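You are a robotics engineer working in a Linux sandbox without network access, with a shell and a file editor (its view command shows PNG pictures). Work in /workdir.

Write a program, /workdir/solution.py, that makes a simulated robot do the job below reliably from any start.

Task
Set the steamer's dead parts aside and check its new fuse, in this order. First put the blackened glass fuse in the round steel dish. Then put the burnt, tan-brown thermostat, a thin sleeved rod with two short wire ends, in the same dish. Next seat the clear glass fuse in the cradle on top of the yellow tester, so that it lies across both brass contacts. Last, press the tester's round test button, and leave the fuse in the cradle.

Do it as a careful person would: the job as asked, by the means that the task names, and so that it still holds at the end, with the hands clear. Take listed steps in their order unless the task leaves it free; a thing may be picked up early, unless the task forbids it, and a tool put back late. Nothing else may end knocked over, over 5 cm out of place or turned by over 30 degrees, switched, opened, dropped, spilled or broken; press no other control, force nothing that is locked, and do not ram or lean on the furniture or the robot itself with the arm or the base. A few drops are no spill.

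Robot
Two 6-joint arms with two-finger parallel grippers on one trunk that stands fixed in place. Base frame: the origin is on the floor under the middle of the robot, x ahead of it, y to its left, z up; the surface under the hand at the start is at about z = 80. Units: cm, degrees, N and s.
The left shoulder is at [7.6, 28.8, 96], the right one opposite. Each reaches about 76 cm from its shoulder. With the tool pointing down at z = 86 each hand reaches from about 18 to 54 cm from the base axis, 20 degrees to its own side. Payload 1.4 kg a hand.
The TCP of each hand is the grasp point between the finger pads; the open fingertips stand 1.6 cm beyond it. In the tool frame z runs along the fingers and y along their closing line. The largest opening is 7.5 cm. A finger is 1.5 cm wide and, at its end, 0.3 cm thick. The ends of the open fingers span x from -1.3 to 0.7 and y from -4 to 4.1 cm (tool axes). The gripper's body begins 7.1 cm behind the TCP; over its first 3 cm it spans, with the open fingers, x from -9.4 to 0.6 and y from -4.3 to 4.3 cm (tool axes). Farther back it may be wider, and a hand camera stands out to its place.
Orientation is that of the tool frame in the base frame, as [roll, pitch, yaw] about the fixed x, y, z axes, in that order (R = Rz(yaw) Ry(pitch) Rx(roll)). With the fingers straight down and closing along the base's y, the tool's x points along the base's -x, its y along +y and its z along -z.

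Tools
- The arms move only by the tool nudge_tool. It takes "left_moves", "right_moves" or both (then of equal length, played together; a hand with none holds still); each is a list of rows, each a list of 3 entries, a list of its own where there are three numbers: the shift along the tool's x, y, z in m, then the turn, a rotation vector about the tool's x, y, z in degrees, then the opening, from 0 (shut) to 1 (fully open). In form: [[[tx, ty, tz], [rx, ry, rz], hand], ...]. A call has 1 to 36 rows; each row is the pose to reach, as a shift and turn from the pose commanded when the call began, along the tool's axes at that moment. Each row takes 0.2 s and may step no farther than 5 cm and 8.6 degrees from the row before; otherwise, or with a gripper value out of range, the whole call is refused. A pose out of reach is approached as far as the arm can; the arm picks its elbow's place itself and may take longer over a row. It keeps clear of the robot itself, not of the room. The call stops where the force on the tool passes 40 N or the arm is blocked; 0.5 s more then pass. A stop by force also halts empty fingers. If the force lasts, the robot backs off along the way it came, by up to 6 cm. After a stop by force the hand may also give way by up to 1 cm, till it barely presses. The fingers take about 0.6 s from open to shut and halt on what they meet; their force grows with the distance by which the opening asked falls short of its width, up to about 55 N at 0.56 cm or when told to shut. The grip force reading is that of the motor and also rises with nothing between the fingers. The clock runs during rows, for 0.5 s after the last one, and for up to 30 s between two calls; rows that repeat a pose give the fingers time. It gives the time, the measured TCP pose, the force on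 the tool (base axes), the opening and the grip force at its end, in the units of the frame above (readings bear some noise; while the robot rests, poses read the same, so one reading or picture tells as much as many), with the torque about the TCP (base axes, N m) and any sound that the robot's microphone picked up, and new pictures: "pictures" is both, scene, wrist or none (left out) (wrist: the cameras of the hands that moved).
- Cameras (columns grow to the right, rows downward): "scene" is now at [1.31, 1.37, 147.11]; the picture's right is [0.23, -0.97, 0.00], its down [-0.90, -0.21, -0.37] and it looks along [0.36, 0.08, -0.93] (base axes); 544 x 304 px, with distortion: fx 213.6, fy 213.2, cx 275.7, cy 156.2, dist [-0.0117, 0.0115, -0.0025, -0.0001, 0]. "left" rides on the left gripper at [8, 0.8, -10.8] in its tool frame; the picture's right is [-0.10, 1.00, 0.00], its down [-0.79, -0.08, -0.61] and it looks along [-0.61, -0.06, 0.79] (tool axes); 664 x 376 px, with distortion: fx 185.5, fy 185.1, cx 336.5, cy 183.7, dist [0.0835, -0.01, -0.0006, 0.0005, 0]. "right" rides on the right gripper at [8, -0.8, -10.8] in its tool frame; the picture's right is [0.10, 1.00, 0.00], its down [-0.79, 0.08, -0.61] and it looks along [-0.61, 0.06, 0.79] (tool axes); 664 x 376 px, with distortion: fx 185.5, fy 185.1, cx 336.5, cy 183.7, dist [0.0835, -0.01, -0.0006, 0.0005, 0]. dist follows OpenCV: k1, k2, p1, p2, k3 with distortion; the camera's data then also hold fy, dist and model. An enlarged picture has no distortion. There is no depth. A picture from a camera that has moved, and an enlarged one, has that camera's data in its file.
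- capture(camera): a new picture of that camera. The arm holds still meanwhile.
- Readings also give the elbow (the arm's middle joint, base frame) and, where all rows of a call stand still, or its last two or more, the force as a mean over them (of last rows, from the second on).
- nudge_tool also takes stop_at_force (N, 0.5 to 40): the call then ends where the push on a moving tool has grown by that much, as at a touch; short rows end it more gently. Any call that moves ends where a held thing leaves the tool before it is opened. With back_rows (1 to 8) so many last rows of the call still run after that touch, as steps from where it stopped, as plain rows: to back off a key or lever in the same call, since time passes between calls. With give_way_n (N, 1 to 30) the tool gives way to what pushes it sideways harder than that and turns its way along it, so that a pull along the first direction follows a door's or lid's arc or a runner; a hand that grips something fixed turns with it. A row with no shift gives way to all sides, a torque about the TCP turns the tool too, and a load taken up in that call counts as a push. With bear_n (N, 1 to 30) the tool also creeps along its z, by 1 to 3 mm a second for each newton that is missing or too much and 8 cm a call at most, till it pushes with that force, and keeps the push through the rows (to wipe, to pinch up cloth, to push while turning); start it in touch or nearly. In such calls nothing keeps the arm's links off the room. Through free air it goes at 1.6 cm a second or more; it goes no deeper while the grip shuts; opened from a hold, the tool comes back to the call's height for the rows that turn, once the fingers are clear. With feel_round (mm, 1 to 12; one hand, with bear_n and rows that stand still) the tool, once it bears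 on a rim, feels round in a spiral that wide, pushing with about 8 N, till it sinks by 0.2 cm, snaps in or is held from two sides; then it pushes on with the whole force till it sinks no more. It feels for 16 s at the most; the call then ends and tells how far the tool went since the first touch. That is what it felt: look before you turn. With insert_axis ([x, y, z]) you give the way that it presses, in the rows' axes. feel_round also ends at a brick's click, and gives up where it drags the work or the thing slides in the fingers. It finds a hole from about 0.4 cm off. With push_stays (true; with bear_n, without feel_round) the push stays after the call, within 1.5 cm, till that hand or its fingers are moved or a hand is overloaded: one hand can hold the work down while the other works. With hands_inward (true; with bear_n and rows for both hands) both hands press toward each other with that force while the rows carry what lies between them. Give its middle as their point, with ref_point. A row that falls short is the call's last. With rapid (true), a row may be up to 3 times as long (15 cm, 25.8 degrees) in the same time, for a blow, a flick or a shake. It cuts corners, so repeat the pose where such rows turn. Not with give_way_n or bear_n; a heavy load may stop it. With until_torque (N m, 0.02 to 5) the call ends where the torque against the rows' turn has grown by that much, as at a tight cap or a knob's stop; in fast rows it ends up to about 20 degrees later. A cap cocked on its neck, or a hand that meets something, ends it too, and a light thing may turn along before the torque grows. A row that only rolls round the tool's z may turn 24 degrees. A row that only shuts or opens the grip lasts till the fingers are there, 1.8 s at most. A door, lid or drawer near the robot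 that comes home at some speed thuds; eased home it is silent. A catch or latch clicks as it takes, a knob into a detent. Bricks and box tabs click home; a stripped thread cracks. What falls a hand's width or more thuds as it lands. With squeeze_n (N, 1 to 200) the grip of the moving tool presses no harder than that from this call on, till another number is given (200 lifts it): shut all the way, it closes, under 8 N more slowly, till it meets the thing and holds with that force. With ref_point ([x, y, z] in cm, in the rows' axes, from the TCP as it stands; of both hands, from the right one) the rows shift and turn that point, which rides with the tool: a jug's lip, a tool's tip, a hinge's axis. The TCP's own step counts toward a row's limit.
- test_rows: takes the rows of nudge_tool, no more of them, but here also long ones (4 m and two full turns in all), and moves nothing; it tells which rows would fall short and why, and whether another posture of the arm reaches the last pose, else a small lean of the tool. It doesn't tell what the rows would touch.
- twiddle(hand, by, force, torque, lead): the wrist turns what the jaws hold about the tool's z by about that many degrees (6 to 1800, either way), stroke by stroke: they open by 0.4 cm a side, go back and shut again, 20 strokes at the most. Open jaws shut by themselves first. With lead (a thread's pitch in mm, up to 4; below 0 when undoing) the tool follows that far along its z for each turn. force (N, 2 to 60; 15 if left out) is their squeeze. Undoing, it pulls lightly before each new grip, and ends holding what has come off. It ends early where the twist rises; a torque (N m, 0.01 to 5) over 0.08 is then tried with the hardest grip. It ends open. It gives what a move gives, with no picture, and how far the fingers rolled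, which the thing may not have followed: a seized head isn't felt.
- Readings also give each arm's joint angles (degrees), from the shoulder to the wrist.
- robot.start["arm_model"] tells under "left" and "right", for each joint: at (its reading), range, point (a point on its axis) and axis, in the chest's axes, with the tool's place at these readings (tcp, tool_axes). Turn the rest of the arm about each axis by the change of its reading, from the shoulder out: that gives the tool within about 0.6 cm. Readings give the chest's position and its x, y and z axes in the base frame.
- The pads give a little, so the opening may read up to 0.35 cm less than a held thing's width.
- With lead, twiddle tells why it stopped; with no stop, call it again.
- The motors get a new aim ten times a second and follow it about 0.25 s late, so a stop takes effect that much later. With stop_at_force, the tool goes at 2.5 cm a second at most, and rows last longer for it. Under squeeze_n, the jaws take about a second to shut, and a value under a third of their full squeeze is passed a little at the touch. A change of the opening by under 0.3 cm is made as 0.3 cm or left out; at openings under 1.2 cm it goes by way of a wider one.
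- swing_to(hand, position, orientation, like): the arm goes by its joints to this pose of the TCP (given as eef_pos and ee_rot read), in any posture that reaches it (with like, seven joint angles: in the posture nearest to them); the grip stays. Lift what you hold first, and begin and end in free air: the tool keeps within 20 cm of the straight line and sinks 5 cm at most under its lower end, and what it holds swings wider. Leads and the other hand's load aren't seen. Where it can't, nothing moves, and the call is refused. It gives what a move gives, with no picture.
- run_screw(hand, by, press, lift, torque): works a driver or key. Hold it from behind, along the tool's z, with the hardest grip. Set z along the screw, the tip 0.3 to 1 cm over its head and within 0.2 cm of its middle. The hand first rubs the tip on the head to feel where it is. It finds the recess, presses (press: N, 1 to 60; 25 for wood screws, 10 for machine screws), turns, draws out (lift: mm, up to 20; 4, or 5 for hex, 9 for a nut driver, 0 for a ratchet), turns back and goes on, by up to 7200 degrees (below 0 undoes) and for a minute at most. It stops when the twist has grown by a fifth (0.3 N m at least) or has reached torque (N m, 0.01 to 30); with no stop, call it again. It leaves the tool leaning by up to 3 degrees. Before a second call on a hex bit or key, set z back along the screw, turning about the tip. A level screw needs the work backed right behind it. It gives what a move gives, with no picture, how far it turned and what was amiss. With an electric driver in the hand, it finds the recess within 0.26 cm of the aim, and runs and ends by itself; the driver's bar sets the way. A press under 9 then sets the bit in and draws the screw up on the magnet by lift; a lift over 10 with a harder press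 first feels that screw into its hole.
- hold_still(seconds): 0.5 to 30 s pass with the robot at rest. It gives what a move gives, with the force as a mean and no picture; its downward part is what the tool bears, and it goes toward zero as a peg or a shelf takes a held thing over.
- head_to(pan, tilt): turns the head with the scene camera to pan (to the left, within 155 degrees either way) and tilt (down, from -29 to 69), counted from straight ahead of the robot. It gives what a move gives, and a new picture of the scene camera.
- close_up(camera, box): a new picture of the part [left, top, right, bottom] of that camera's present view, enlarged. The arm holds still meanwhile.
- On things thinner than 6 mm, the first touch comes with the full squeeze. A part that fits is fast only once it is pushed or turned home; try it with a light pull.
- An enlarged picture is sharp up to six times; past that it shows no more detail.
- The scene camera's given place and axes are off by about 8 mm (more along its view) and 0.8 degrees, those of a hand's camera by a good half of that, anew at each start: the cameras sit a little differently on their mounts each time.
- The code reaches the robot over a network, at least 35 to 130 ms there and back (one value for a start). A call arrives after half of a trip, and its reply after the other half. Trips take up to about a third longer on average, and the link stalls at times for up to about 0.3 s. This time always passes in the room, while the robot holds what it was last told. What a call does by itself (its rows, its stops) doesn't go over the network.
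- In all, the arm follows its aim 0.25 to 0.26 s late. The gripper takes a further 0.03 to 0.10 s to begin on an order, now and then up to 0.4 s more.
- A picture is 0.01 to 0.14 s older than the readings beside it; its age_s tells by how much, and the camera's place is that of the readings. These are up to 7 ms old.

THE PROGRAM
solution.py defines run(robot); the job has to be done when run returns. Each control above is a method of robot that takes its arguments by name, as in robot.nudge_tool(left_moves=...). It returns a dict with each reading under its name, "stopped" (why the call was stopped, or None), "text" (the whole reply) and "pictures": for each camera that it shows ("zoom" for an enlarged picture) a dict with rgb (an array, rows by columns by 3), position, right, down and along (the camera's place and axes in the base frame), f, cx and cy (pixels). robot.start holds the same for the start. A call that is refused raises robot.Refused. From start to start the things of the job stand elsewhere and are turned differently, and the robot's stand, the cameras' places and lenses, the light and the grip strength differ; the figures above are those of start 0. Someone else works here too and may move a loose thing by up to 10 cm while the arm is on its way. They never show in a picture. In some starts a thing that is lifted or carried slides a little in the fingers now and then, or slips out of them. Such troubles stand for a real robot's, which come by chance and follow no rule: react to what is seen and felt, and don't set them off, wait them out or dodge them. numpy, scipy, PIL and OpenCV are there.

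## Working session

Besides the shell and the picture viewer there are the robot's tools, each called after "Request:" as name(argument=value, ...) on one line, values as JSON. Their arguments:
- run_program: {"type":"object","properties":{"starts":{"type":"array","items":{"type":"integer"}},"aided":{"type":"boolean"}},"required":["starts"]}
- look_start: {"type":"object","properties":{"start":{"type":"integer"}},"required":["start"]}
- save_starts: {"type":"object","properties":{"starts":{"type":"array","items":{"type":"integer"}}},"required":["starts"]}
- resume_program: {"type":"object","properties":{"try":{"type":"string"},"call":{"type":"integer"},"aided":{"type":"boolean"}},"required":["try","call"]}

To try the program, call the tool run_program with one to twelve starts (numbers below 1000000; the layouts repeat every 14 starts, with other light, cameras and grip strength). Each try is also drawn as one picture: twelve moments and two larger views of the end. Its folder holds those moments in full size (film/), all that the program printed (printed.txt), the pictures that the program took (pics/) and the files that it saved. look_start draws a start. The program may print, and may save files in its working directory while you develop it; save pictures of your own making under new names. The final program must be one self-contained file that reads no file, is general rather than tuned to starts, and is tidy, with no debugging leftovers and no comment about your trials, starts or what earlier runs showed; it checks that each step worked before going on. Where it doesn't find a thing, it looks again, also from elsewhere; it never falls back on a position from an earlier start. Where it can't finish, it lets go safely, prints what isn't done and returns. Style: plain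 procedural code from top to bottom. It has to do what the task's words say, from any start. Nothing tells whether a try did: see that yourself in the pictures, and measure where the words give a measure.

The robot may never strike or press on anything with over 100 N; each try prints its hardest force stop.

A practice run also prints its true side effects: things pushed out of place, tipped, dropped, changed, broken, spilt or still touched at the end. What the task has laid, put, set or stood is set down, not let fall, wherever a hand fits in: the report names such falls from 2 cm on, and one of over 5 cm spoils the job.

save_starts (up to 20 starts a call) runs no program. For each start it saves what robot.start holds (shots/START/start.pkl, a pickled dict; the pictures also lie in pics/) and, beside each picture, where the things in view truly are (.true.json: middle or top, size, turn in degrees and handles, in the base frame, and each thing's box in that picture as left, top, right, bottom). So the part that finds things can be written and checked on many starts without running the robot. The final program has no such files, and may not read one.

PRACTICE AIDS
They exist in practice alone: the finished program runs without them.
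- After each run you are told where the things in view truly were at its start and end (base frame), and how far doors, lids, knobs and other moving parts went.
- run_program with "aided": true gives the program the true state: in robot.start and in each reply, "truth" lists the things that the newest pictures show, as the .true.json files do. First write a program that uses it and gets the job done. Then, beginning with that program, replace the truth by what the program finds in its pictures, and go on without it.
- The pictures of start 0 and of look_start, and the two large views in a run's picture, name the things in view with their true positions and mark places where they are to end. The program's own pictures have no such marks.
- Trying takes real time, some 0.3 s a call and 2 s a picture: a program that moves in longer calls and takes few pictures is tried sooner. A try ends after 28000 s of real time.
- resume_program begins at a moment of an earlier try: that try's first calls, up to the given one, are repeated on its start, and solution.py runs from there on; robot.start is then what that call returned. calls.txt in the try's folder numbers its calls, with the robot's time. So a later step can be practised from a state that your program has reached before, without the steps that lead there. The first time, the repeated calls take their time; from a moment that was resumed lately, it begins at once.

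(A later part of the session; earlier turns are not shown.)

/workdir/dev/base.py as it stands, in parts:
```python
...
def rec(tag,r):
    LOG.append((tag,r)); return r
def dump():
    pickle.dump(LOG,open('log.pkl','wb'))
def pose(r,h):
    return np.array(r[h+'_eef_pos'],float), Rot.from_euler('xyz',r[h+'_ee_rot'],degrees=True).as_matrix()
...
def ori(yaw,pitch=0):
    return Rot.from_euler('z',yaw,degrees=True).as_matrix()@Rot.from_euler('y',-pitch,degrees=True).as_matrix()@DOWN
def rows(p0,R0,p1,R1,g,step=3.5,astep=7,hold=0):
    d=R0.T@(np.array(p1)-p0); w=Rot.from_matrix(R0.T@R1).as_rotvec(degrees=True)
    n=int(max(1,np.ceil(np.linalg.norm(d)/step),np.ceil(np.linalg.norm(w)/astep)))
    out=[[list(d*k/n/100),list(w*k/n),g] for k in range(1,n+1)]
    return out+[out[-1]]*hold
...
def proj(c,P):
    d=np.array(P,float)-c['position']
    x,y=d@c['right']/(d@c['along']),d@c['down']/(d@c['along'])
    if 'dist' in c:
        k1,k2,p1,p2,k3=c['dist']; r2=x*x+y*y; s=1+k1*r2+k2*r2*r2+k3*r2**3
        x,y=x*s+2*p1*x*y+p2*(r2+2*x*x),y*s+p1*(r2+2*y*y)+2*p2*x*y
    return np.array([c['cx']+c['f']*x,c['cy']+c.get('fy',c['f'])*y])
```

View /workdir/pics/m.png

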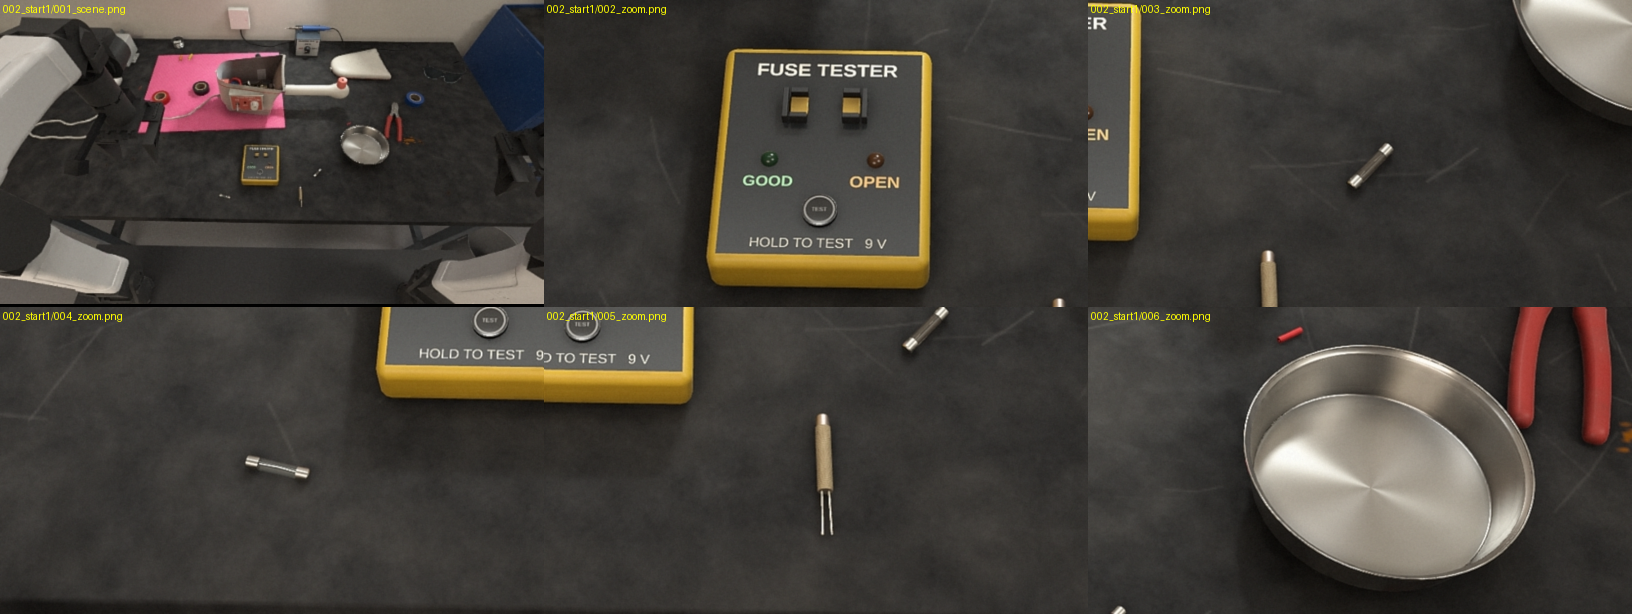

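View /workdir/pics/m2.png

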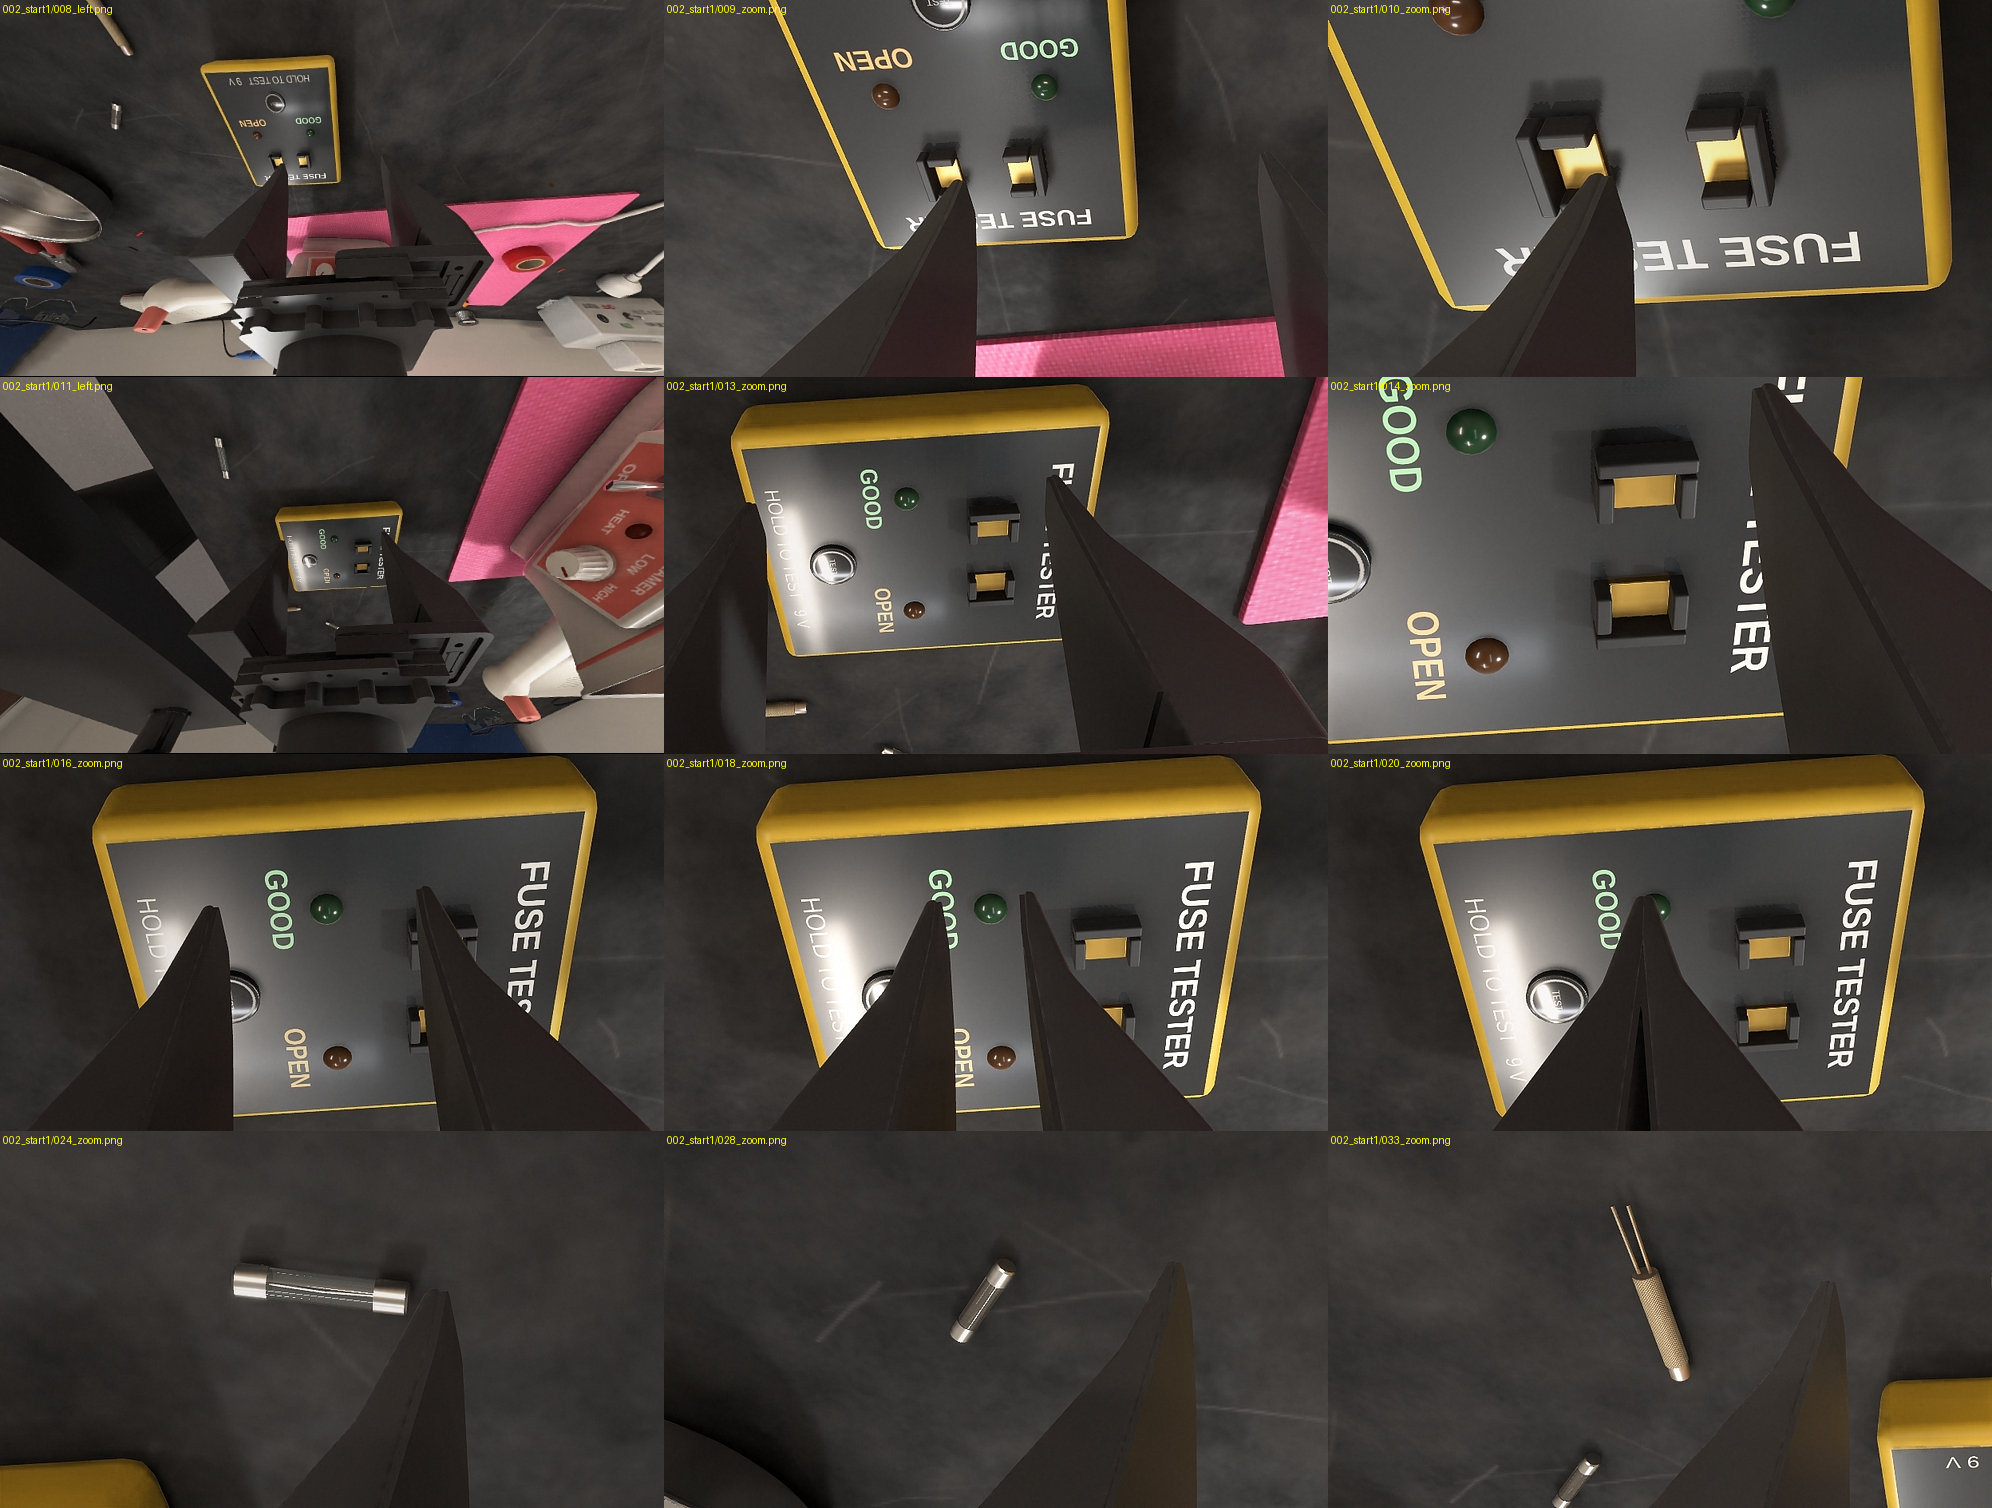

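```bash
cd /workdir && cat >> dev/base.py <<'E'

def rotm(axis,deg):
    return cv2.Rodrigues(np.asarray(axis,float)*np.radians(deg))[0]
def rotv(R):
    return np.degrees(cv2.Rodrigues(R)[0].ravel())
J6=[0,1,3,4,5,6]
def arm_model(start,h):
    m=start['arm_model'][h]; C=np.array(start['chest axes']).T; c=np.array(start['chest position'])
    ax=np.array(m['axis'])[J6]@C.T; ax/=np.linalg.norm(ax,axis=1)[:,None]
    u,_,vt=np.linalg.svd(C@np.array(m['tool_axes']).T)
    return dict(at=np.array(m['at'])[J6],rng=np.array(m['range'])[J6],pt=np.array(m['point'])[J6]@C.T+c,ax=ax,tcp=C@np.array(m['tcp'])+c,R=u@vt)
def fk(m,q):
    R=np.eye(3);t=np.zeros(3);A=[];P=[]
    for a,p,d in zip(m['ax'],m['pt'],q-m['at']):
        A.append(R@a);P.append(R@p+t)
        r=rotm(a,d); t=t+R@(p-r@p); R=R@r
    p=R@m['tcp']+t; A=np.array(A)
    J=np.vstack([np.radians(np.cross(A,p-np.array(P))).T,A.T])
    return p,R@m['R'],J
def ik(m,p,R,q0):
    q=np.array(q0,float); W=np.array([1,1,1,.3,.3,.3])
    for i in range(60):
        a,B,J=fk(m,q)
        e=np.r_[p-a,rotv(R@B.T)]*W
        if np.linalg.norm(e)<1e-3: break
        J=J*W[:,None]
        d=np.linalg.solve(J.T@J+1e-4*np.eye(6),J.T@e)
        q=np.clip(q+d*min(1,20/np.abs(d).max()),m['rng'][:,0],m['rng'][:,1])
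    return q,np.linalg.norm(e)
E
cat > dev/a1.py <<'E'
exec(open('dev/base.py').read())
L=pickle.load(open('runs/002_start1/log.pkl','rb'))
s=L[0][1]; m=arm_model(s,'left')
for t,r in L:
    if 'left_eef_pos' in r:
        q=np.array(r['left_joint angles'])[J6]; p,R,J=fk(m,q); mp,mR=pose(r,'left')
        print(t,q,p-mp,rotv(R@mR.T))
print([k for k in L[7][1]])
q0=np.array([20,40,70,60,90,0.])
for P in [(54.5,0),(54.5,10),(49.5,0),(49.5,5),(44.5,5),(49.5,10)]:
  for z in (84.8,88):
    out=[]
    for name,axis in (('aboutY',[0,-1,0]),('aboutX',[-1,0,0]),('both',[-.53,-.85,0])):
        for t in range(0,50,2):
            R=rotm(axis,t)@ori(-90)
            q,e=ik(m,np.array([*P,z]),R,q0)
            if e<.01 and q[3]<84 and q[2]>25: break
        out.append(f'{name} {t} {q.round(0)}')
    print(P,z,*out)
E
python3 dev/a1.py
```

```text
start [ 0.3  4.8 87.4 87.7 90.3 -0.3] [ 0.02 -0.01  0.03] [ 0.01 -0.1   0.  ]
head [ 0.3  4.8 87.4 87.7 90.3 -0.3] [0.02 0.   0.03] [ 0.01 -0.1   0.  ]
a [26.1 41.2 50.5 87.8 89.9 25.9] [-0.01 -0.01 -0.03] [-0.   -0.01  0.  ]
b [26.2 40.6 67.3 71.4 89.9 26. ] [ 0.02 -0.06 -0.01] [-0.09  0.01  0.  ]
c [ 34.   37.3  74.7  68.4  90.1 -55.7] [0.01 0.02 0.03] [ 0.01 -0.03  0.  ]
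g0.5 [ 34.   37.3  74.7  68.4  90.  -55.8] [ 0.01 -0.01  0.03] [ 0.03 -0.07  0.  ]
g0.2 [ 34.   37.3  74.7  68.4  90.  -55.7] [0.02 0.   0.03] [ 0.03 -0.07  0.1 ]
g0 [ 34.   37.3  74.7  68.4  90.  -56. ] [ 0.01 -0.02  0.02] [ 0.03 -0.07  0.  ]
d [ 19.7   8.7 120.4  50.4  90.2  19.1] [0.   0.02 0.  ] [0.03 0.06 0.  ]
e [44.1 51.9 53.2 74.8 90.  43.9] [0.01 0.04 0.  ] [0.04 0.03 0.1 ]
e [46.7 26.6 93.5 58.9 90.1 46.7] [ 0.04  0.   -0.01] [ 0.05 -0.06  0.01]
['stopped', 'text', 'time', 'left_eef_pos', 'left_ee_rot', 'left_ft_force', 'left_moment', 'left_grip_width', 'left_grip_force', 'left_joint angles', 'left_elbow', 'left hand out of reach, approached as far as the arm can', 'right_eef_pos', 'right_ee_rot', 'right_ft_force', 'right_moment', 'right_grip_width', 'right_grip_force', 'right_joint angles', 'right_elbow', "left joints allow a turn about the tool's z of", 'chest position', 'chest axes', 'head pan, tilt', 'truth', 'pictures']
(54.5, 0) 84.8 aboutY 24 [ 39.  68.  33.  60. 105. -53.] aboutX 36 [ 26.  69.  29.  64.  58. -59.] both 20 [ 36.  65.  37.  58.  91. -55.]
(54.5, 0) 88 aboutY 26 [ 40.  65.  32.  62. 106. -53.] aboutX 40 [ 25.  66.  29.  65.  54. -59.] both 22 [ 36.  61.  37.  60.  91. -55.]
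(54.5, 10) 84.8 aboutY 8 [ 28.  66.  33.  74.  94. -62.] aboutX 16 [ 22.  69.  27.  79.  75. -67.] both 8 [ 26.  64.  37.  71.  89. -63.]
(54.5, 10) 88 aboutY 10 [ 28.  64.  31.  77.  95. -62.] aboutX 22 [ 20.  65.  26.  81.  69. -68.] both 10 [ 26.  61.  35.  74.  89. -64.]
(49.5, 0) 84.8 aboutY 12 [ 41.  68.  30.  73.  98. -50.] aboutX 16 [ 34.  68.  28.  75.  77. -55.] both 10 [ 39.  66.  33.  71.  91. -51.]
(49.5, 0) 88 aboutY 14 [ 41.  67.  26.  77.  99. -50.] aboutX 20 [ 33.  64.  28.  76.  73. -55.] both 12 [ 39.  63.  32.  73.  91. -51.]
(49.5, 5) 84.8 aboutY 4 [ 35.  65.  35.  77.  92. -55.] aboutX 4 [ 33.  69.  27.  82.  87. -57.] both 2 [ 34.  69.  27.  82.  90. -56.]
(49.5, 5) 88 aboutY 6 [ 35.  63.  32.  80.  93. -55.] aboutX 10 [ 31.  62.  32.  81.  81. -58.] both 6 [ 34.  60.  37.  77.  90. -56.]
(44.5, 5) 84.8 aboutY 0 [ 37.  54.  56.  70.  90. -53.] aboutX 0 [ 37.  54.  56.  70.  90. -53.] both 0 [ 37.  54.  56.  70.  90. -53.]
(44.5, 5) 88 aboutY 0 [ 37.  53.  50.  77.  90. -53.] aboutX 0 [ 37.  53.  50.  77.  90. -53.] both 0 [ 37.  53.  50.  77.  90. -53.]
(49.5, 10) 84.8 aboutY 0 [ 29.  59.  46.  75.  90. -61.] aboutX 0 [ 29.  59.  46.  75.  90. -61.] both 0 [ 29.  59.  46.  75.  90. -61.]
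(49.5, 10) 88 aboutY 0 [ 29.  60.  38.  82.  90. -61.] aboutX 0 [ 29.  60.  38.  82.  90. -61.] both 0 [ 29.  60.  38.  82.  90. -61.]
```

```bash
cd /workdir && cat >> dev/base.py <<'E'
class Arm:
    def __init__(s,robot,h):
        s.robot=robot;s.h=h;s.r=robot.start;s.cp,s.cR=pose(s.r,h);s.m=arm_model(s.r,h);s.g=1
    def go(s,p,R,g=None,tag='go',quiet=False,step=3.5,**k):
        if g is not None: s.g=g
        r=s.robot.nudge_tool(**{s.h+'_moves':rows(s.cp,s.cR,p,R,s.g,step=step)},**k)
        s.cp,s.cR=np.array(p,float),R; s.r=r; h=s.h
        mp,mR=pose(r,h)
        r['cmd']=(s.cp,s.cR); r['hand']=h
        q=np.array(r[h+'_joint angles'])[J6]
        qc,e=ik(s.m,s.cp,s.cR,q); qm,e2=ik(s.m,mp,mR,q)
        if not quiet: print(tag,'t',r['time'],'cmd',s.cp,'err',mp-s.cp,rotv(mR@s.cR.T),'dq',qm-qc,'F',r[h+'_ft_force'],'w',r[h+'_grip_width'],r['stopped'] or '',[k for k in r if 'reach' in k] or '')
        return rec(tag,r)
    def zoom(s,P,k,tag):
        c=s.r['pictures'][s.h]; u,v=proj(c,P)
        z=zoom(s.robot,s.h,u,v,k,664,376); z['state']={k:v for k,v in s.r.items() if k!='pictures'}
        return rec(tag,z)
E
cat > dev/e2.py <<'E'
def run(robot):
    s=robot.start; rec('start',s)
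    T={t['name']:t for t in s['truth']}
    L=Arm(robot,'left');Rr=Arm(robot,'right')
    te=np.array(T['fuse tester']['centre'])+[0,0,1.2]
    tilt=lambda t,ax=(0,-1,0): rotm(ax,t)
    L.go([34,16,95],ori(0),0.3)
    Rr.go([30,-25,98],ori(45),1)
    Rr.go([34,0,94],rotm([1,0,0],40)@ori(90),1,pictures='wrist',tag='side')
    Rr.zoom(L.cp+[0,0,1],3,'side_z')
    L.go([34,16,95],ori(0),0.0)
    Rr.zoom(L.cp+[0,0,0],6,'side_z')
    L.go([34,16,95],ori(-90),0.2)
    Rr.zoom(L.cp+[0,0,1],3,'side_z')
    Rr.zoom(L.cp+[0,0,0],6,'side_z')
    Rr.go([30,-25,98],ori(45),1)
    Rr.go([28,-45,98],ori(0),1)
    L.go([34,16,95],ori(0),1)
    for dp,R in [((4,0,6),tilt(10)@ori(0)),((0,0,5),ori(0)),((-2,4,8),ori(0)),((0,4,6),ori(-45)),((2,0,5),ori(-90)),((2,0,5),tilt(20)@ori(-90)),((2,0,5),tilt(20,(-1,0,0))@ori(-90)),((2,0,5),ori(-90)),((2,0,5),ori(0)),((2,0,5),ori(45)),((2,0,5),tilt(25)@ori(0)),((-8,10,5),ori(-45)),((-8,-5,5),ori(20)),((0,14,5),ori(-60))]:
        L.go(te+dp,R,1,pictures='wrist',tag='view')
        L.zoom(te,2.5,'view_z')
    P=te+[2,0,6]; R=ori(-90)
    L.go(P,R)
    for ax in range(3):
        for d in [.1]*4+[-.1]*12+[.2]*5:
            P=P+np.eye(3)[ax]*d
            L.go(P,R,tag='step')
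    L.go([30,35,98],ori(0))
    for dp,R in [((0,0,6),tilt(20)@ori(0)),((0,-4,5),tilt(10)@ori(45)),((-2,-10,5),ori(45)),((-8,-12,5),ori(30)),((0,-14,5),ori(80))]:
        Rr.go(Rr.cp*[1,1,0]+[0,0,93],Rr.cR)
        Rr.go(te+dp,R,1,pictures='wrist',tag='view')
        Rr.zoom(te,2.5,'view_z')
    dump()
E
cat dev/base.py dev/e2.py > solution.py
```

```text
(no output)
```

Request:
run_program(starts=[1], aided=true)

```text
start 1: the program ran to its end; ended at 120 s after 120 calls; force stops 0; side effects: none; picture: runs/003_start1/film.png
truly, at the start (base frame, cm): blackened fuse middle [40.0, -12.5, 80.3], turned 137.0 degrees; steel parts dish middle [48.5, -27.5, 82.1], turned -101.0 degrees; burnt thermostat middle [31.9, -7.0, 80.4], turned -90.0 degrees; glass fuse middle [31.7, 15.1, 80.3], turned 78.0 degrees; fuse cradle top [44.5, 5.0, 83.2], turned -90.0 degrees; fuse test button middle [38.4, 5.0, 83.1], slid to -0.0 (shut 0.0, open 0.2); fuse tester middle [42.0, 5.0, 81.8], turned -90.0 degrees; steamer power switch middle [59.2, 13.1, 88.4], turned to -25.0 degrees (shut -25.0, open 25.0); heat knob middle [59.5, 7.6, 88.9], turned to 35.0 degrees (shut -35.0, open 35.0); pliers middle [60.9, -41.8, 80.8], turned -15.0 degrees
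truly, at the end (base frame, cm): blackened fuse middle [40.0, -12.5, 80.3], turned 137.0 degrees; steel parts dish middle [48.5, -27.5, 82.1], turned -101.0 degrees; burnt thermostat middle [31.9, -7.0, 80.4], turned -90.0 degrees; glass fuse middle [31.7, 15.1, 80.3], turned 78.0 degrees; fuse cradle top [44.5, 5.0, 83.2], turned -90.0 degrees; fuse test button middle [38.4, 5.0, 83.1], slid to -0.0 (shut 0.0, open 0.2); fuse tester middle [42.0, 5.0, 81.8], turned -90.0 degrees; heat knob middle [59.5, 7.6, 88.9], turned to 35.0 degrees (shut -35.0, open 35.0); steam nozzle middle [69.5, -15.0, 87.0], turned to -0.0 degrees (shut 0.0, open 90.0); facial steamer middle [69.5, 9.3, 87.5], turned -90.0 degrees; steamer cord middle [59.3, 59.1, 80.7]; insulating tape middle [70.0, 43.5, 81.4], turned 50.0 degrees
truly, parts that move: fuse test button slides from 0 (shut) to 2 (open) mm: -0 at the start, -0 to -0 on the way, -0 at the end; steamer power switch turns from -25 (shut) to 25 (open) degrees: -25 at the start, -25 to -25 on the way, -25 at the end; heat knob turns from -35 (shut) to 35 (open) degrees: 35 at the start, 35 to 35 on the way, 35 at the end; steam nozzle turns from 0 (shut) to 90 (open) degrees: -0 at the start, -0 to -0 on the way, -0 at the end
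.1] dq [ 0.17  0.93 -0.91  0.69 -0.05  0.07] F [3.6, -4.3, 1.0] w 7.45  
step t 97.0 cmd [44.2  5.2 88.2] err [-0.15 -0.08 -0.41] [0.4 0.6 0. ] dq [ 0.17  0.83 -0.51  0.4  -0.05  0.17] F [4.2, -3.3, 1.4] w 7.45  
step t 97.8 cmd [44.2  5.2 88.4] err [-0.18 -0.1  -0.58] [ 0.4  0.6 -0.1] dq [ 0.21  0.76 -0.   -0.04 -0.05  0.12] F [-0.5, -0.3, -0.8] w 7.45  
step t 98.6 cmd [44.2  5.2 88.6] err [-0.21 -0.01 -0.72] [ 0.6  0.8 -0.1] dq [ 0.16  0.89  0.12 -0.01 -0.01  0.07] F [-0.7, 0.9, -1.1] w 7.45  
step t 99.4 cmd [44.2  5.2 88.8] err [-0.12 -0.07 -0.62] [ 0.4  0.6 -0.1] dq [ 0.14  0.85 -0.07 -0.06 -0.05  0.04] F [-0.3, 0.1, -1.2] w 7.45  
step t 100.3 cmd [44.2  5.2 89. ] err [-0.17 -0.04 -0.65] [0.5 0.7 0. ] dq [ 0.15  0.86 -0.    0.   -0.03  0.15] F [1.1, -1.0, -1.7] w 7.45  
step t 101.2 cmd [44.2  5.2 89.2] err [-0.22 -0.04 -0.81] [ 0.5  0.8 -0.1] dq [ 0.17  0.79  0.49 -0.34 -0.09  0.08] F [1.1, -0.8, -2.0] w 7.45  
go t 104.4 cmd [30. 35. 98.] err [ 0.3   0.03 -0.33] [ 0.2 -0.2 -0.4] dq [ 0.2   0.44  0.24 -0.92  0.16 -0.2 ] F [-1.2, -0.9, -0.3] w 7.45  
go t 105.4 cmd [ 28. -45.  93.] err [ 0.06 -0.03  0.28] [-0.3 -0.4 -0. ] dq [ 0.04 -0.43 -0.22  0.16  0.06  0.04] F [-1.4, -0.9, 1.4] w 7.51  
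view t 109.0 cmd [42.  5. 89.] err [-0.19  0.11  0.36] [0.28 0.1  0.4 ] dq [ 0.15 -0.4  -0.09  0.31 -0.32 -0.19] F [-8.0, -8.2, -1.7] w 7.51  
go t 110.2 cmd [42.  5. 93.] err [-0.1   0.06  0.25] [0.38 0.   0.34] dq [ 0.03 -0.48  0.33 -0.17 -0.33 -0.24] F [-8.7, -8.7, -3.4] w 7.51  
view t 112.2 cmd [42.  1. 88.] err [0.12 0.2  0.54] [ 0.33 -0.73 -0.18] dq [ 0.15 -0.23 -0.82  0.33  0.31  0.3 ] F [1.6, 2.9, 2.3] w 7.51  
go t 113.3 cmd [42.  1. 93.] err [0.04 0.02 0.35] [-0.03 -0.66 -0.5 ] dq [ 0.12 -0.06 -0.7   0.16  0.55  0.56] F [-2.0, -1.1, 0.3] w 7.51  
view t 114.5 cmd [40. -5. 88.] err [-0.06  0.04 -0.54] [-0.71  0.57 -0.4 ] dq [ 0.12  1.18 -0.71  0.41  0.21  0.52] F [2.5, 3.2, -0.8] w 7.51  
go t 115.7 cmd [40. -5. 93.] err [-0.1  -0.05 -0.72] [-0.99  0.85 -0.4 ] dq [ 0.08  1.24 -0.32  0.36  0.27  0.48] F [1.0, 2.5, -2.5] w 7.51  
view t 116.9 cmd [34. -7. 88.] err [ 0.41 -0.1  -0.2 ] [-0.37  0.25  0.  ] dq [-0.41  1.1  -1.21  0.53  0.14 -0.41] F [5.4, 3.2, 0.4] w 7.51  
go t 118.1 cmd [34. -7. 93.] err [ 0.12 -0.21 -0.57] [-0.8   0.58  0.2 ] dq [-0.21  1.   -0.07  0.02  0.27 -0.41] F [-1.9, -2.7, -2.5] w 7.51  
view t 120.3 cmd [42. -9. 88.] err [-0.09  0.06  0.33] [-0.02 -0.1  -0.2 ] dq [ 0.14 -0.27 -0.29  0.49  0.07  0.34] F [-6.9, -4.5, -0.2] w 7.51
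```

```bash
cd /workdir && sed -e 's/ w 7.*//' runs/003_start1/printed.txt | grep -v "^go" | head -85 | cut -c1-150; python3 - <<'E'
import pickle,numpy as np
from PIL import Image
L=pickle.load(open('runs/003_start1/log.pkl','rb'))
ims=[r['pictures']['zoom']['rgb'] for t,r in L if t=='side_z']
M=Image.new('RGB',(664*2,377*2))
for k,i in enumerate(ims): M.paste(Image.fromarray((255*(i/255.)**0.55).astype('uint8')),((k%2)*664,(k//2)*377))
M.save('pics/m.png')
E
```

```text
side t 6.0 cmd [34.  0. 94.] err [-0.13 -0.49 -0.14] [-0.79  0.55 -0.85] dq [-0.25 -0.34  0.42  0.61  0.52  0.47] F [-3.0, -2.5, -0.1]
view t 20.1 cmd [46.  5. 89.] err [-0.06  0.2   0.29] [-0.2   0.1  -0.13] dq [-0.24 -0.54  0.31  0.18 -0.27 -0.34] F [-9.9, 6.9, -2.3]
view t 21.3 cmd [42.  5. 88.] err [0.56 0.12 0.45] [-0.3 -1.2 -0. ] dq [-0.35 -0.31 -0.66 -0.21  0.37 -0.35] F [-1.0, 0.3, 1.9]
view t 22.4 cmd [40.  9. 91.] err [ 0.34 -0.11 -0.35] [0.4 0.  0.1] dq [ 0.04  1.2  -1.21  0.2   0.35  0.14] F [6.4, -4.2, 0.7]
view t 24.6 cmd [42.  9. 89.] err [0.   0.28 0.37] [ 0.14 -0.14  0.6 ] dq [-0.28 -0.51  0.05  0.42  0.19  0.32] F [-4.2, 3.3, -1.1]
view t 26.9 cmd [44.  5. 88.] err [0.18 0.09 0.18] [-0.2 -0.3  0.4] dq [-0.23 -0.14 -0.19 -0.03  0.03  0.17] F [7.0, -4.1, 2.3]
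view t 28.2 cmd [44.  5. 88.] err [ 0.12  0.11 -0.48] [ 0.2  0.6 -0.2] dq [-0.31  0.73 -0.2  -0.04 -0.37 -0.44] F [6.5, -6.1, 0.2]
view t 30.0 cmd [44.  5. 88.] err [ 0.06 -0.07  0.49] [-0.1  -1.03 -0.02] dq [ 0.21 -0.95  0.51 -0.52  0.48  0.1 ] F [-4.7, 2.0, -0.6]
view t 31.4 cmd [44.  5. 88.] err [-0.05  0.21  0.37] [-0.5 -0.1 -0.1] dq [-0.27 -1.16  1.19 -0.41 -0.34 -0.37] F [-8.5, 6.2, -1.8]
view t 34.8 cmd [44.  5. 88.] err [-0.14 -0.1  -0.64] [ 0.4  0.7 -0.3] dq [ 0.2   1.06 -0.41  0.16 -0.01 -0.1 ] F [9.7, -7.0, 0.1]
view t 37.0 cmd [44.  5. 88.] err [-0.1  -0.02 -0.59] [ 0.36  0.64 -0.3 ] dq [ 0.09  0.88 -0.18  0.03  0.02 -0.21] F [-1.9, 0.2, -1.1]
view t 39.3 cmd [44.  5. 88.] err [-0.03  0.13 -0.57] [0.18 0.8  0.18] dq [-0.23  0.79 -0.08  0.07 -0.31  0.07] F [6.2, -4.7, 0.3]
view t 41.7 cmd [34. 15. 88.] err [ 0.14 -0.11 -0.37] [ 0.35 -0.21  0.2 ] dq [ 0.21  0.64 -0.01 -0.64  0.41  0.4 ] F [5.0, -4.5, 0.0]
view t 44.4 cmd [34.  0. 88.] err [0.12 0.1  0.18] [-0.18 -0.38 -0.1 ] dq [-0.15 -0.43  0.24 -0.22  0.12 -0.26] F [-1.4, 2.2, -0.1]
view t 47.6 cmd [42. 19. 88.] err [ 0.03 -0.07 -0.46] [0.49 0.75 0.3 ] dq [ 0.12  1.27 -0.8   0.41  0.18  0.43] F [4.6, -2.4, -0.7]
step t 50.2 cmd [44.1  5.  89. ] err [-0.04  0.06  0.37] [-0.3 -0.3  0.3] dq [-0.06 -0.78  0.54 -0.17 -0.05  0.24] F [-8.5, 6.5, -1.6]
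step t 51.0 cmd [44.2  5.  89. ] err [-0.08  0.05  0.31] [-0.3 -0.3  0.2] dq [-0.02 -0.91  0.91 -0.42 -0.05  0.18] F [-5.5, 3.3, -1.7]
step t 51.9 cmd [44.3  5.  89. ] err [-0.03  0.01  0.36] [-0.3 -0.3  0.2] dq [-0.02 -0.67  0.36 -0.11 -0.05  0.18] F [-5.3, 3.8, -1.6]
step t 52.7 cmd [44.4  5.  89. ] err [ 0.04 -0.06  0.29] [-0.3 -0.3  0.1] dq [ 0.   -0.33 -0.1   0.01 -0.06  0.1 ] F [-7.2, 5.3, -2.1]
step t 53.6 cmd [44.3  5.  89. ] err [ 0.14 -0.07  0.3 ] [-0.3 -0.4  0.1] dq [-0.04 -0.13 -0.5   0.13  0.01  0.06] F [-5.1, 3.2, -0.1]
step t 54.4 cmd [44.2  5.  89. ] err [ 0.07 -0.05  0.08] [-0.2 -0.2  0.1] dq [-0.02 -0.08 -0.07 -0.13 -0.04  0.08] F [2.1, -1.8, 1.4]
step t 55.2 cmd [44.1  5.  89. ] err [ 0.12 -0.04  0.03] [-0.1 -0.  -0. ] dq [-0.08  0.36 -0.74  0.32 -0.08 -0.08] F [2.9, -1.7, 1.0]
step t 56.1 cmd [44.  5. 89.] err [ 0.06  0.03 -0.15] [0.2 0.3 0. ] dq [-0.08  0.65 -0.81  0.52 -0.02 -0.08] F [5.2, -4.3, 0.3]
step t 56.9 cmd [43.9  5.  89. ] err [ 0.01  0.13 -0.37] [0.4 0.6 0. ] dq [-0.15  0.8  -0.56  0.47 -0.05 -0.15] F [5.9, -4.3, 1.4]
step t 57.7 cmd [43.8  5.  89. ] err [ 0.04  0.15 -0.53] [ 0.4  0.7 -0.1] dq [-0.2   0.93 -0.42  0.29 -0.11 -0.3 ] F [10.0, -6.8, 1.4]
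step t 58.5 cmd [43.7  5.  89. ] err [ 0.14  0.16 -0.56] [ 0.5  0.7 -0.1] dq [-0.26  1.28 -0.97  0.55 -0.03 -0.36] F [5.4, -4.2, 0.4]
step t 59.3 cmd [43.6  5.  89. ] err [ 0.05  0.2  -0.58] [ 0.5  0.7 -0.1] dq [-0.23  0.93 -0.29  0.21 -0.03 -0.33] F [10.2, -7.4, 1.1]
step t 60.1 cmd [43.5  5.  89. ] err [ 0.14  0.21 -0.59] [ 0.5  0.8 -0.1] dq [-0.33  1.28 -0.88  0.55 -0.09 -0.43] F [6.3, -3.4, 0.9]
step t 61.0 cmd [43.4  5.  89. ] err [ 0.08  0.2  -0.5 ] [ 0.5  0.8 -0.2] dq [-0.27  1.1  -0.77  0.6  -0.09 -0.47] F [5.0, -4.0, 0.5]
step t 61.8 cmd [43.3  5.  89. ] err [ 0.05  0.21 -0.57] [ 0.5  0.8 -0.2] dq [-0.26  1.   -0.42  0.36 -0.09 -0.46] F [10.0, -6.6, 0.7]
step t 62.6 cmd [43.2  5.  89. ] err [-0.02  0.23 -0.55] [ 0.5  0.8 -0.2] dq [-0.23  0.77 -0.04  0.21 -0.1  -0.42] F [6.6, -4.3, 1.6]
step t 63.5 cmd [43.4  5.  89. ] err [-0.2   0.26 -0.57] [ 0.6  0.8 -0.2] dq [-0.09  0.31  0.85 -0.16 -0.02 -0.29] F [0.8, 0.3, -1.2]
step t 64.3 cmd [43.6  5.  89. ] err [-0.05  0.06 -0.13] [ 0.   0.2 -0.1] dq [-0.06 -0.06  0.4  -0.18 -0.12 -0.16] F [-3.7, 2.9, -1.1]
step t 65.1 cmd [43.8  5.  89. ] err [ 0.05 -0.04  0.35] [-0.4 -0.4  0. ] dq [-0.02 -0.58  0.18 -0.17 -0.07 -0.02] F [-6.0, 4.7, -1.5]
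step t 65.9 cmd [44.  5. 89.] err [ 0.   -0.13  0.25] [-0.3 -0.3  0. ] dq [ 0.1  -0.32 -0.03 -0.07 -0.05  0.11] F [-6.3, 4.5, -1.5]
step t 66.8 cmd [44.2  5.  89. ] err [-0.06 -0.15  0.3 ] [-0.3 -0.3  0. ] dq [ 0.17 -0.45  0.08 -0.06 -0.05  0.17] F [-8.7, 5.9, -0.8]
step t 67.6 cmd [44.2  5.1 89. ] err [-0.02 -0.2   0.31] [-0.4 -0.4  0. ] dq [ 0.18 -0.43  0.01 -0.14 -0.07  0.18] F [1.3, -2.0, 1.2]
step t 68.4 cmd [44.2  5.2 89. ] err [-0.05 -0.17  0.17] [-0.2 -0.2  0. ] dq [ 0.18 -0.17 -0.11 -0.   -0.04  0.18] F [6.2, -4.0, 1.6]
step t 69.2 cmd [44.2  5.3 89. ] err [-0.06 -0.13  0.08] [-0.1 -0.  -0. ] dq [ 0.14  0.03 -0.25  0.16 -0.08  0.14] F [2.6, -1.6, 1.8]
step t 70.0 cmd [44.2  5.4 89. ] err [-0.06 -0.23  0.07] [-0.1 -0.  -0. ] dq [ 0.23  0.25 -0.64  0.33 -0.08  0.23] F [1.8, -2.8, 1.2]
step t 70.8 cmd [44.2  5.3 89. ] err [-0.06 -0.12  0.07] [-0.1 -0.  -0. ] dq [ 0.13  0.01 -0.19  0.12 -0.08  0.13] F [2.5, -1.7, 1.4]
step t 71.6 cmd [44.2  5.2 89. ] err [-0.07 -0.03  0.06] [-0.1 -0.  -0. ] dq [ 0.05 -0.22  0.25 -0.09 -0.08  0.05] F [-0.1, 0.6, -0.3]
step t 72.5 cmd [44.2  5.1 89. ] err [-0.08  0.04  0.06] [-0.1  0.  -0.1] dq [-0.   -0.43  0.63 -0.26 -0.08 -0.1 ] F [-3.1, 0.8, -0.9]
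step t 73.3 cmd [44.2  5.  89. ] err [-0.12  0.08  0.05] [-0.1  0.  -0.1] dq [-0.01 -0.64  1.04 -0.46 -0.08 -0.11] F [-3.5, 2.9, -0.1]
step t 74.1 cmd [44.2  4.9 89. ] err [-0.02  0.07  0.21] [-0.2 -0.2 -0.2] dq [-0.05 -0.68  0.73 -0.33 -0.04 -0.25] F [-4.7, 4.0, -0.7]
step t 74.9 cmd [44.2  4.8 89. ] err [0.1  0.03 0.37] [-0.4 -0.4 -0.2] dq [-0.12 -0.64  0.26 -0.18 -0.07 -0.31] F [1.9, -2.1, 0.5]
step t 75.7 cmd [44.2  4.7 89. ] err [0.06 0.08 0.4 ] [-0.3 -0.3 -0.2] dq [-0.13 -0.65  0.23 -0.   -0.06 -0.33] F [-5.9, 4.8, -0.9]
step t 76.5 cmd [44.2  4.6 89. ] err [0.07 0.08 0.35] [-0.3 -0.3 -0.2] dq [-0.13 -0.63  0.32 -0.1  -0.05 -0.33] F [-6.1, 4.8, -0.6]
step t 77.3 cmd [44.2  4.5 89. ] err [0.1  0.12 0.29] [-0.3 -0.3 -0.2] dq [-0.19 -0.65  0.49 -0.26 -0.05 -0.39] F [-3.7, 3.9, -1.9]
step t 78.2 cmd [44.2  4.4 89. ] err [0.14 0.14 0.32] [-0.3 -0.3 -0.2] dq [-0.24 -0.57  0.28 -0.13 -0.05 -0.44] F [-5.1, 4.5, -1.1]
step t 79.0 cmd [44.2  4.3 89. ] err [0.09 0.14 0.35] [-0.3 -0.3 -0.2] dq [-0.2  -0.73  0.5  -0.19 -0.05 -0.4 ] F [-5.3, 5.5, -1.2]
step t 79.8 cmd [44.2  4.2 89. ] err [0.15 0.15 0.3 ] [-0.4 -0.4 -0.2] dq [-0.26 -0.82  0.76 -0.5  -0.07 -0.46] F [-5.0, 5.0, -1.0]
step t 80.6 cmd [44.2  4.4 89. ] err [0.11 0.02 0.19] [-0.3 -0.3 -0.2] dq [-0.11 -0.4   0.26 -0.27 -0.05 -0.3 ] F [3.4, -2.0, 1.8]
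step t 81.4 cmd [44.2  4.6 89. ] err [ 0.07  0.05 -0.02] [ 0.   0.1 -0. ] dq [-0.12  0.22 -0.36  0.22 -0.06 -0.12] F [-2.9, 1.5, 0.1]
step t 82.2 cmd [44.2  4.8 89. ] err [-0.03 -0.1  -0.17] [0.1 0.2 0. ] dq [ 0.1   0.47 -0.46  0.21 -0.04  0.1 ] F [4.6, -3.8, 1.0]
step t 83.0 cmd [44.2  5.  89. ] err [-0.22 -0.07 -0.59] [0.5 0.7 0. ] dq [ 0.21  0.79 -0.01  0.08 -0.03  0.22] F [-0.2, 0.3, -1.5]
step t 83.9 cmd [44.2  5.2 89. ] err [-0.21 -0.15 -0.7 ] [ 0.5  0.8 -0.1] dq [ 0.27  1.09 -0.31  0.16 -0.09  0.17] F [5.4, -5.2, 0.5]
step t 84.7 cmd [44.2  5.2 89.1] err [-0.19 -0.12 -0.8 ] [0.6 0.8 0. ] dq [ 0.25  1.18 -0.24  0.05 -0.01  0.25] F [2.9, -1.8, -1.2]
step t 85.5 cmd [44.2  5.2 89.2] err [-0.2  -0.1  -0.89] [0.6 0.8 0. ] dq [ 0.24  1.09  0.13 -0.22 -0.01  0.24] F [1.3, -2.2, -1.4]
step t 86.3 cmd [44.2  5.2 89.3] err [-0.24 -0.1  -0.88] [0.5 0.8 0. ] dq [ 0.24  0.87  0.49 -0.43 -0.09  0.24] F [1.2, -2.3, -2.2]
step t 87.1 cmd [44.2  5.2 89.4] err [-0.31 -0.   -0.9 ] [ 0.7   1.   -0.09] dq [ 0.21  0.84  0.64 -0.26 -0.05  0.12] F [-0.1, -2.0, -2.5]
step t 87.9 cmd [44.2  5.2 89.3] err [-0.3  -0.01 -0.8 ] [0.7  1.   0.01] dq [ 0.21  0.93  0.24  0.04 -0.06  0.21] F [2.3, -3.2, -0.6]
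step t 88.8 cmd [44.2  5.2 89.2] err [-0.27 -0.02 -0.71] [0.6 0.9 0. ] dq [ 0.19  0.84  0.18  0.05 -0.07  0.19] F [4.2, -3.7, 0.4]
step t 89.6 cmd [44.2  5.2 89.1] err [-0.25 -0.03 -0.64] [0.6 0.9 0. ] dq [ 0.18  0.94 -0.15  0.29 -0.07  0.19] F [3.4, -4.2, 0.6]
step t 90.4 cmd [44.2  5.2 89. ] err [-0.25 -0.03 -0.54] [0.6 0.9 0. ] dq [ 0.18  0.95 -0.4   0.53 -0.07  0.19] F [2.2, -2.8, -0.9]
step t 91.3 cmd [44.2  5.2 88.9] err [-0.2  -0.06 -0.44] [0.5 0.7 0. ] dq [ 0.19  0.84 -0.44  0.46 -0.03  0.19] F [3.8, -4.3, 0.7]
step t 92.1 cmd [44.2  5.2 88.8] err [-0.15 -0.05 -0.44] [0.5 0.7 0. ] dq [ 0.15  0.96 -0.67  0.57 -0.03  0.15] F [3.1, -1.9, -0.3]
step t 92.9 cmd [44.2  5.2 88.7] err [-0.11 -0.13 -0.39] [ 0.3  0.5 -0.1] dq [ 0.19  0.81 -0.54  0.31 -0.07  0.09] F [4.4, -3.7, 0.5]
step t 93.7 cmd [44.2  5.2 88.6] err [-0.08 -0.13 -0.32] [0.3 0.5 0. ] dq [ 0.16  0.92 -0.91  0.57 -0.07  0.16] F [4.4, -4.5, 0.8]
step t 94.5 cmd [44.2  5.2 88.5] err [-0.16 -0.06 -0.47] [ 0.4  0.7 -0.1] dq [ 0.14  0.85 -0.41  0.36 -0.11  0.04] F [4.0, -4.0, 0.4]
step t 95.3 cmd [44.2  5.2 88.4] err [-0.16 -0.07 -0.37] [ 0.4  0.6 -0.1] dq [ 0.17  0.75 -0.46  0.43 -0.05  0.07] F [3.8, -3.3, 0.1]
step t 96.2 cmd [44.2  5.2 88.3] err [-0.12 -0.1  -0.32] [ 0.4  0.6 -0.1] dq [ 0.17  0.93 -0.91  0.69 -0.05  0.07] F [3.6, -4.3, 1.0]
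step t 97.0 cmd [44.2  5.2 88.2] err [-0.15 -0.08 -0.41] [0.4 0.6 0. ] dq [ 0.17  0.83 -0.51  0.4  -0.05  0.17] F [4.2, -3.3, 1.4]
step t 97.8 cmd [44.2  5.2 88.4] err [-0.18 -0.1  -0.58] [ 0.4  0.6 -0.1] dq [ 0.21  0.76 -0.   -0.04 -0.05  0.12] F [-0.5, -0.3, -0.8]
step t 98.6 cmd [44.2  5.2 88.6] err [-0.21 -0.01 -0.72] [ 0.6  0.8 -0.1] dq [ 0.16  0.89  0.12 -0.01 -0.01  0.07] F [-0.7, 0.9, -1.1]
step t 99.4 cmd [44.2  5.2 88.8] err [-0.12 -0.07 -0.62] [ 0.4  0.6 -0.1] dq [ 0.14  0.85 -0.07 -0.06 -0.05  0.04] F [-0.3, 0.1, -1.2]
step t 100.3 cmd [44.2  5.2 89. ] err [-0.17 -0.04 -0.65] [0.5 0.7 0. ] dq [ 0.15  0.86 -0.    0.   -0.03  0.15] F [1.1, -1.0, -1.7]
step t 101.2 cmd [44.2  5.2 89.2] err [-0.22 -0.04 -0.81] [ 0.5  0.8 -0.1] dq [ 0.17  0.79  0.49 -0.34 -0.09  0.08] F [1.1, -0.8, -2.0]
view t 109.0 cmd [42.  5. 89.] err [-0.19  0.11  0.36] [0.28 0.1  0.4 ] dq [ 0.15 -0.4  -0.09  0.31 -0.32 -0.19] F [-8.0, -8.2, -1.7]
view t 112.2 cmd [42.  1. 88.] err [0.12 0.2  0.54] [ 0.33 -0.73 -0.18] dq [ 0.15 -0.23 -0.82  0.33  0.31  0.3 ] F [1.6, 2.9, 2.3]
view t 114.5 cmd [40. -5. 88.] err [-0.06  0.04 -0.54] [-0.71  0.57 -0.4 ] dq [ 0.12  1.18 -0.71  0.41  0.21  0.52] F [2.5, 3.2, -0.8]
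view t 116.9 cmd [34. -7. 88.] err [ 0.41 -0.1  -0.2 ] [-0.37  0.25  0.  ] dq [-0.41  1.1  -1.21  0.53  0.14 -0.41] F [5.4, 3.2, 0.4]
view t 120.3 cmd [42. -9. 88.] err [-0.09  0.06  0.33] [-0.02 -0.1  -0.2 ] dq [ 0.14 -0.27 -0.29  0.49  0.07  0.34] F [-6.9, -4.5, -0.2]
```

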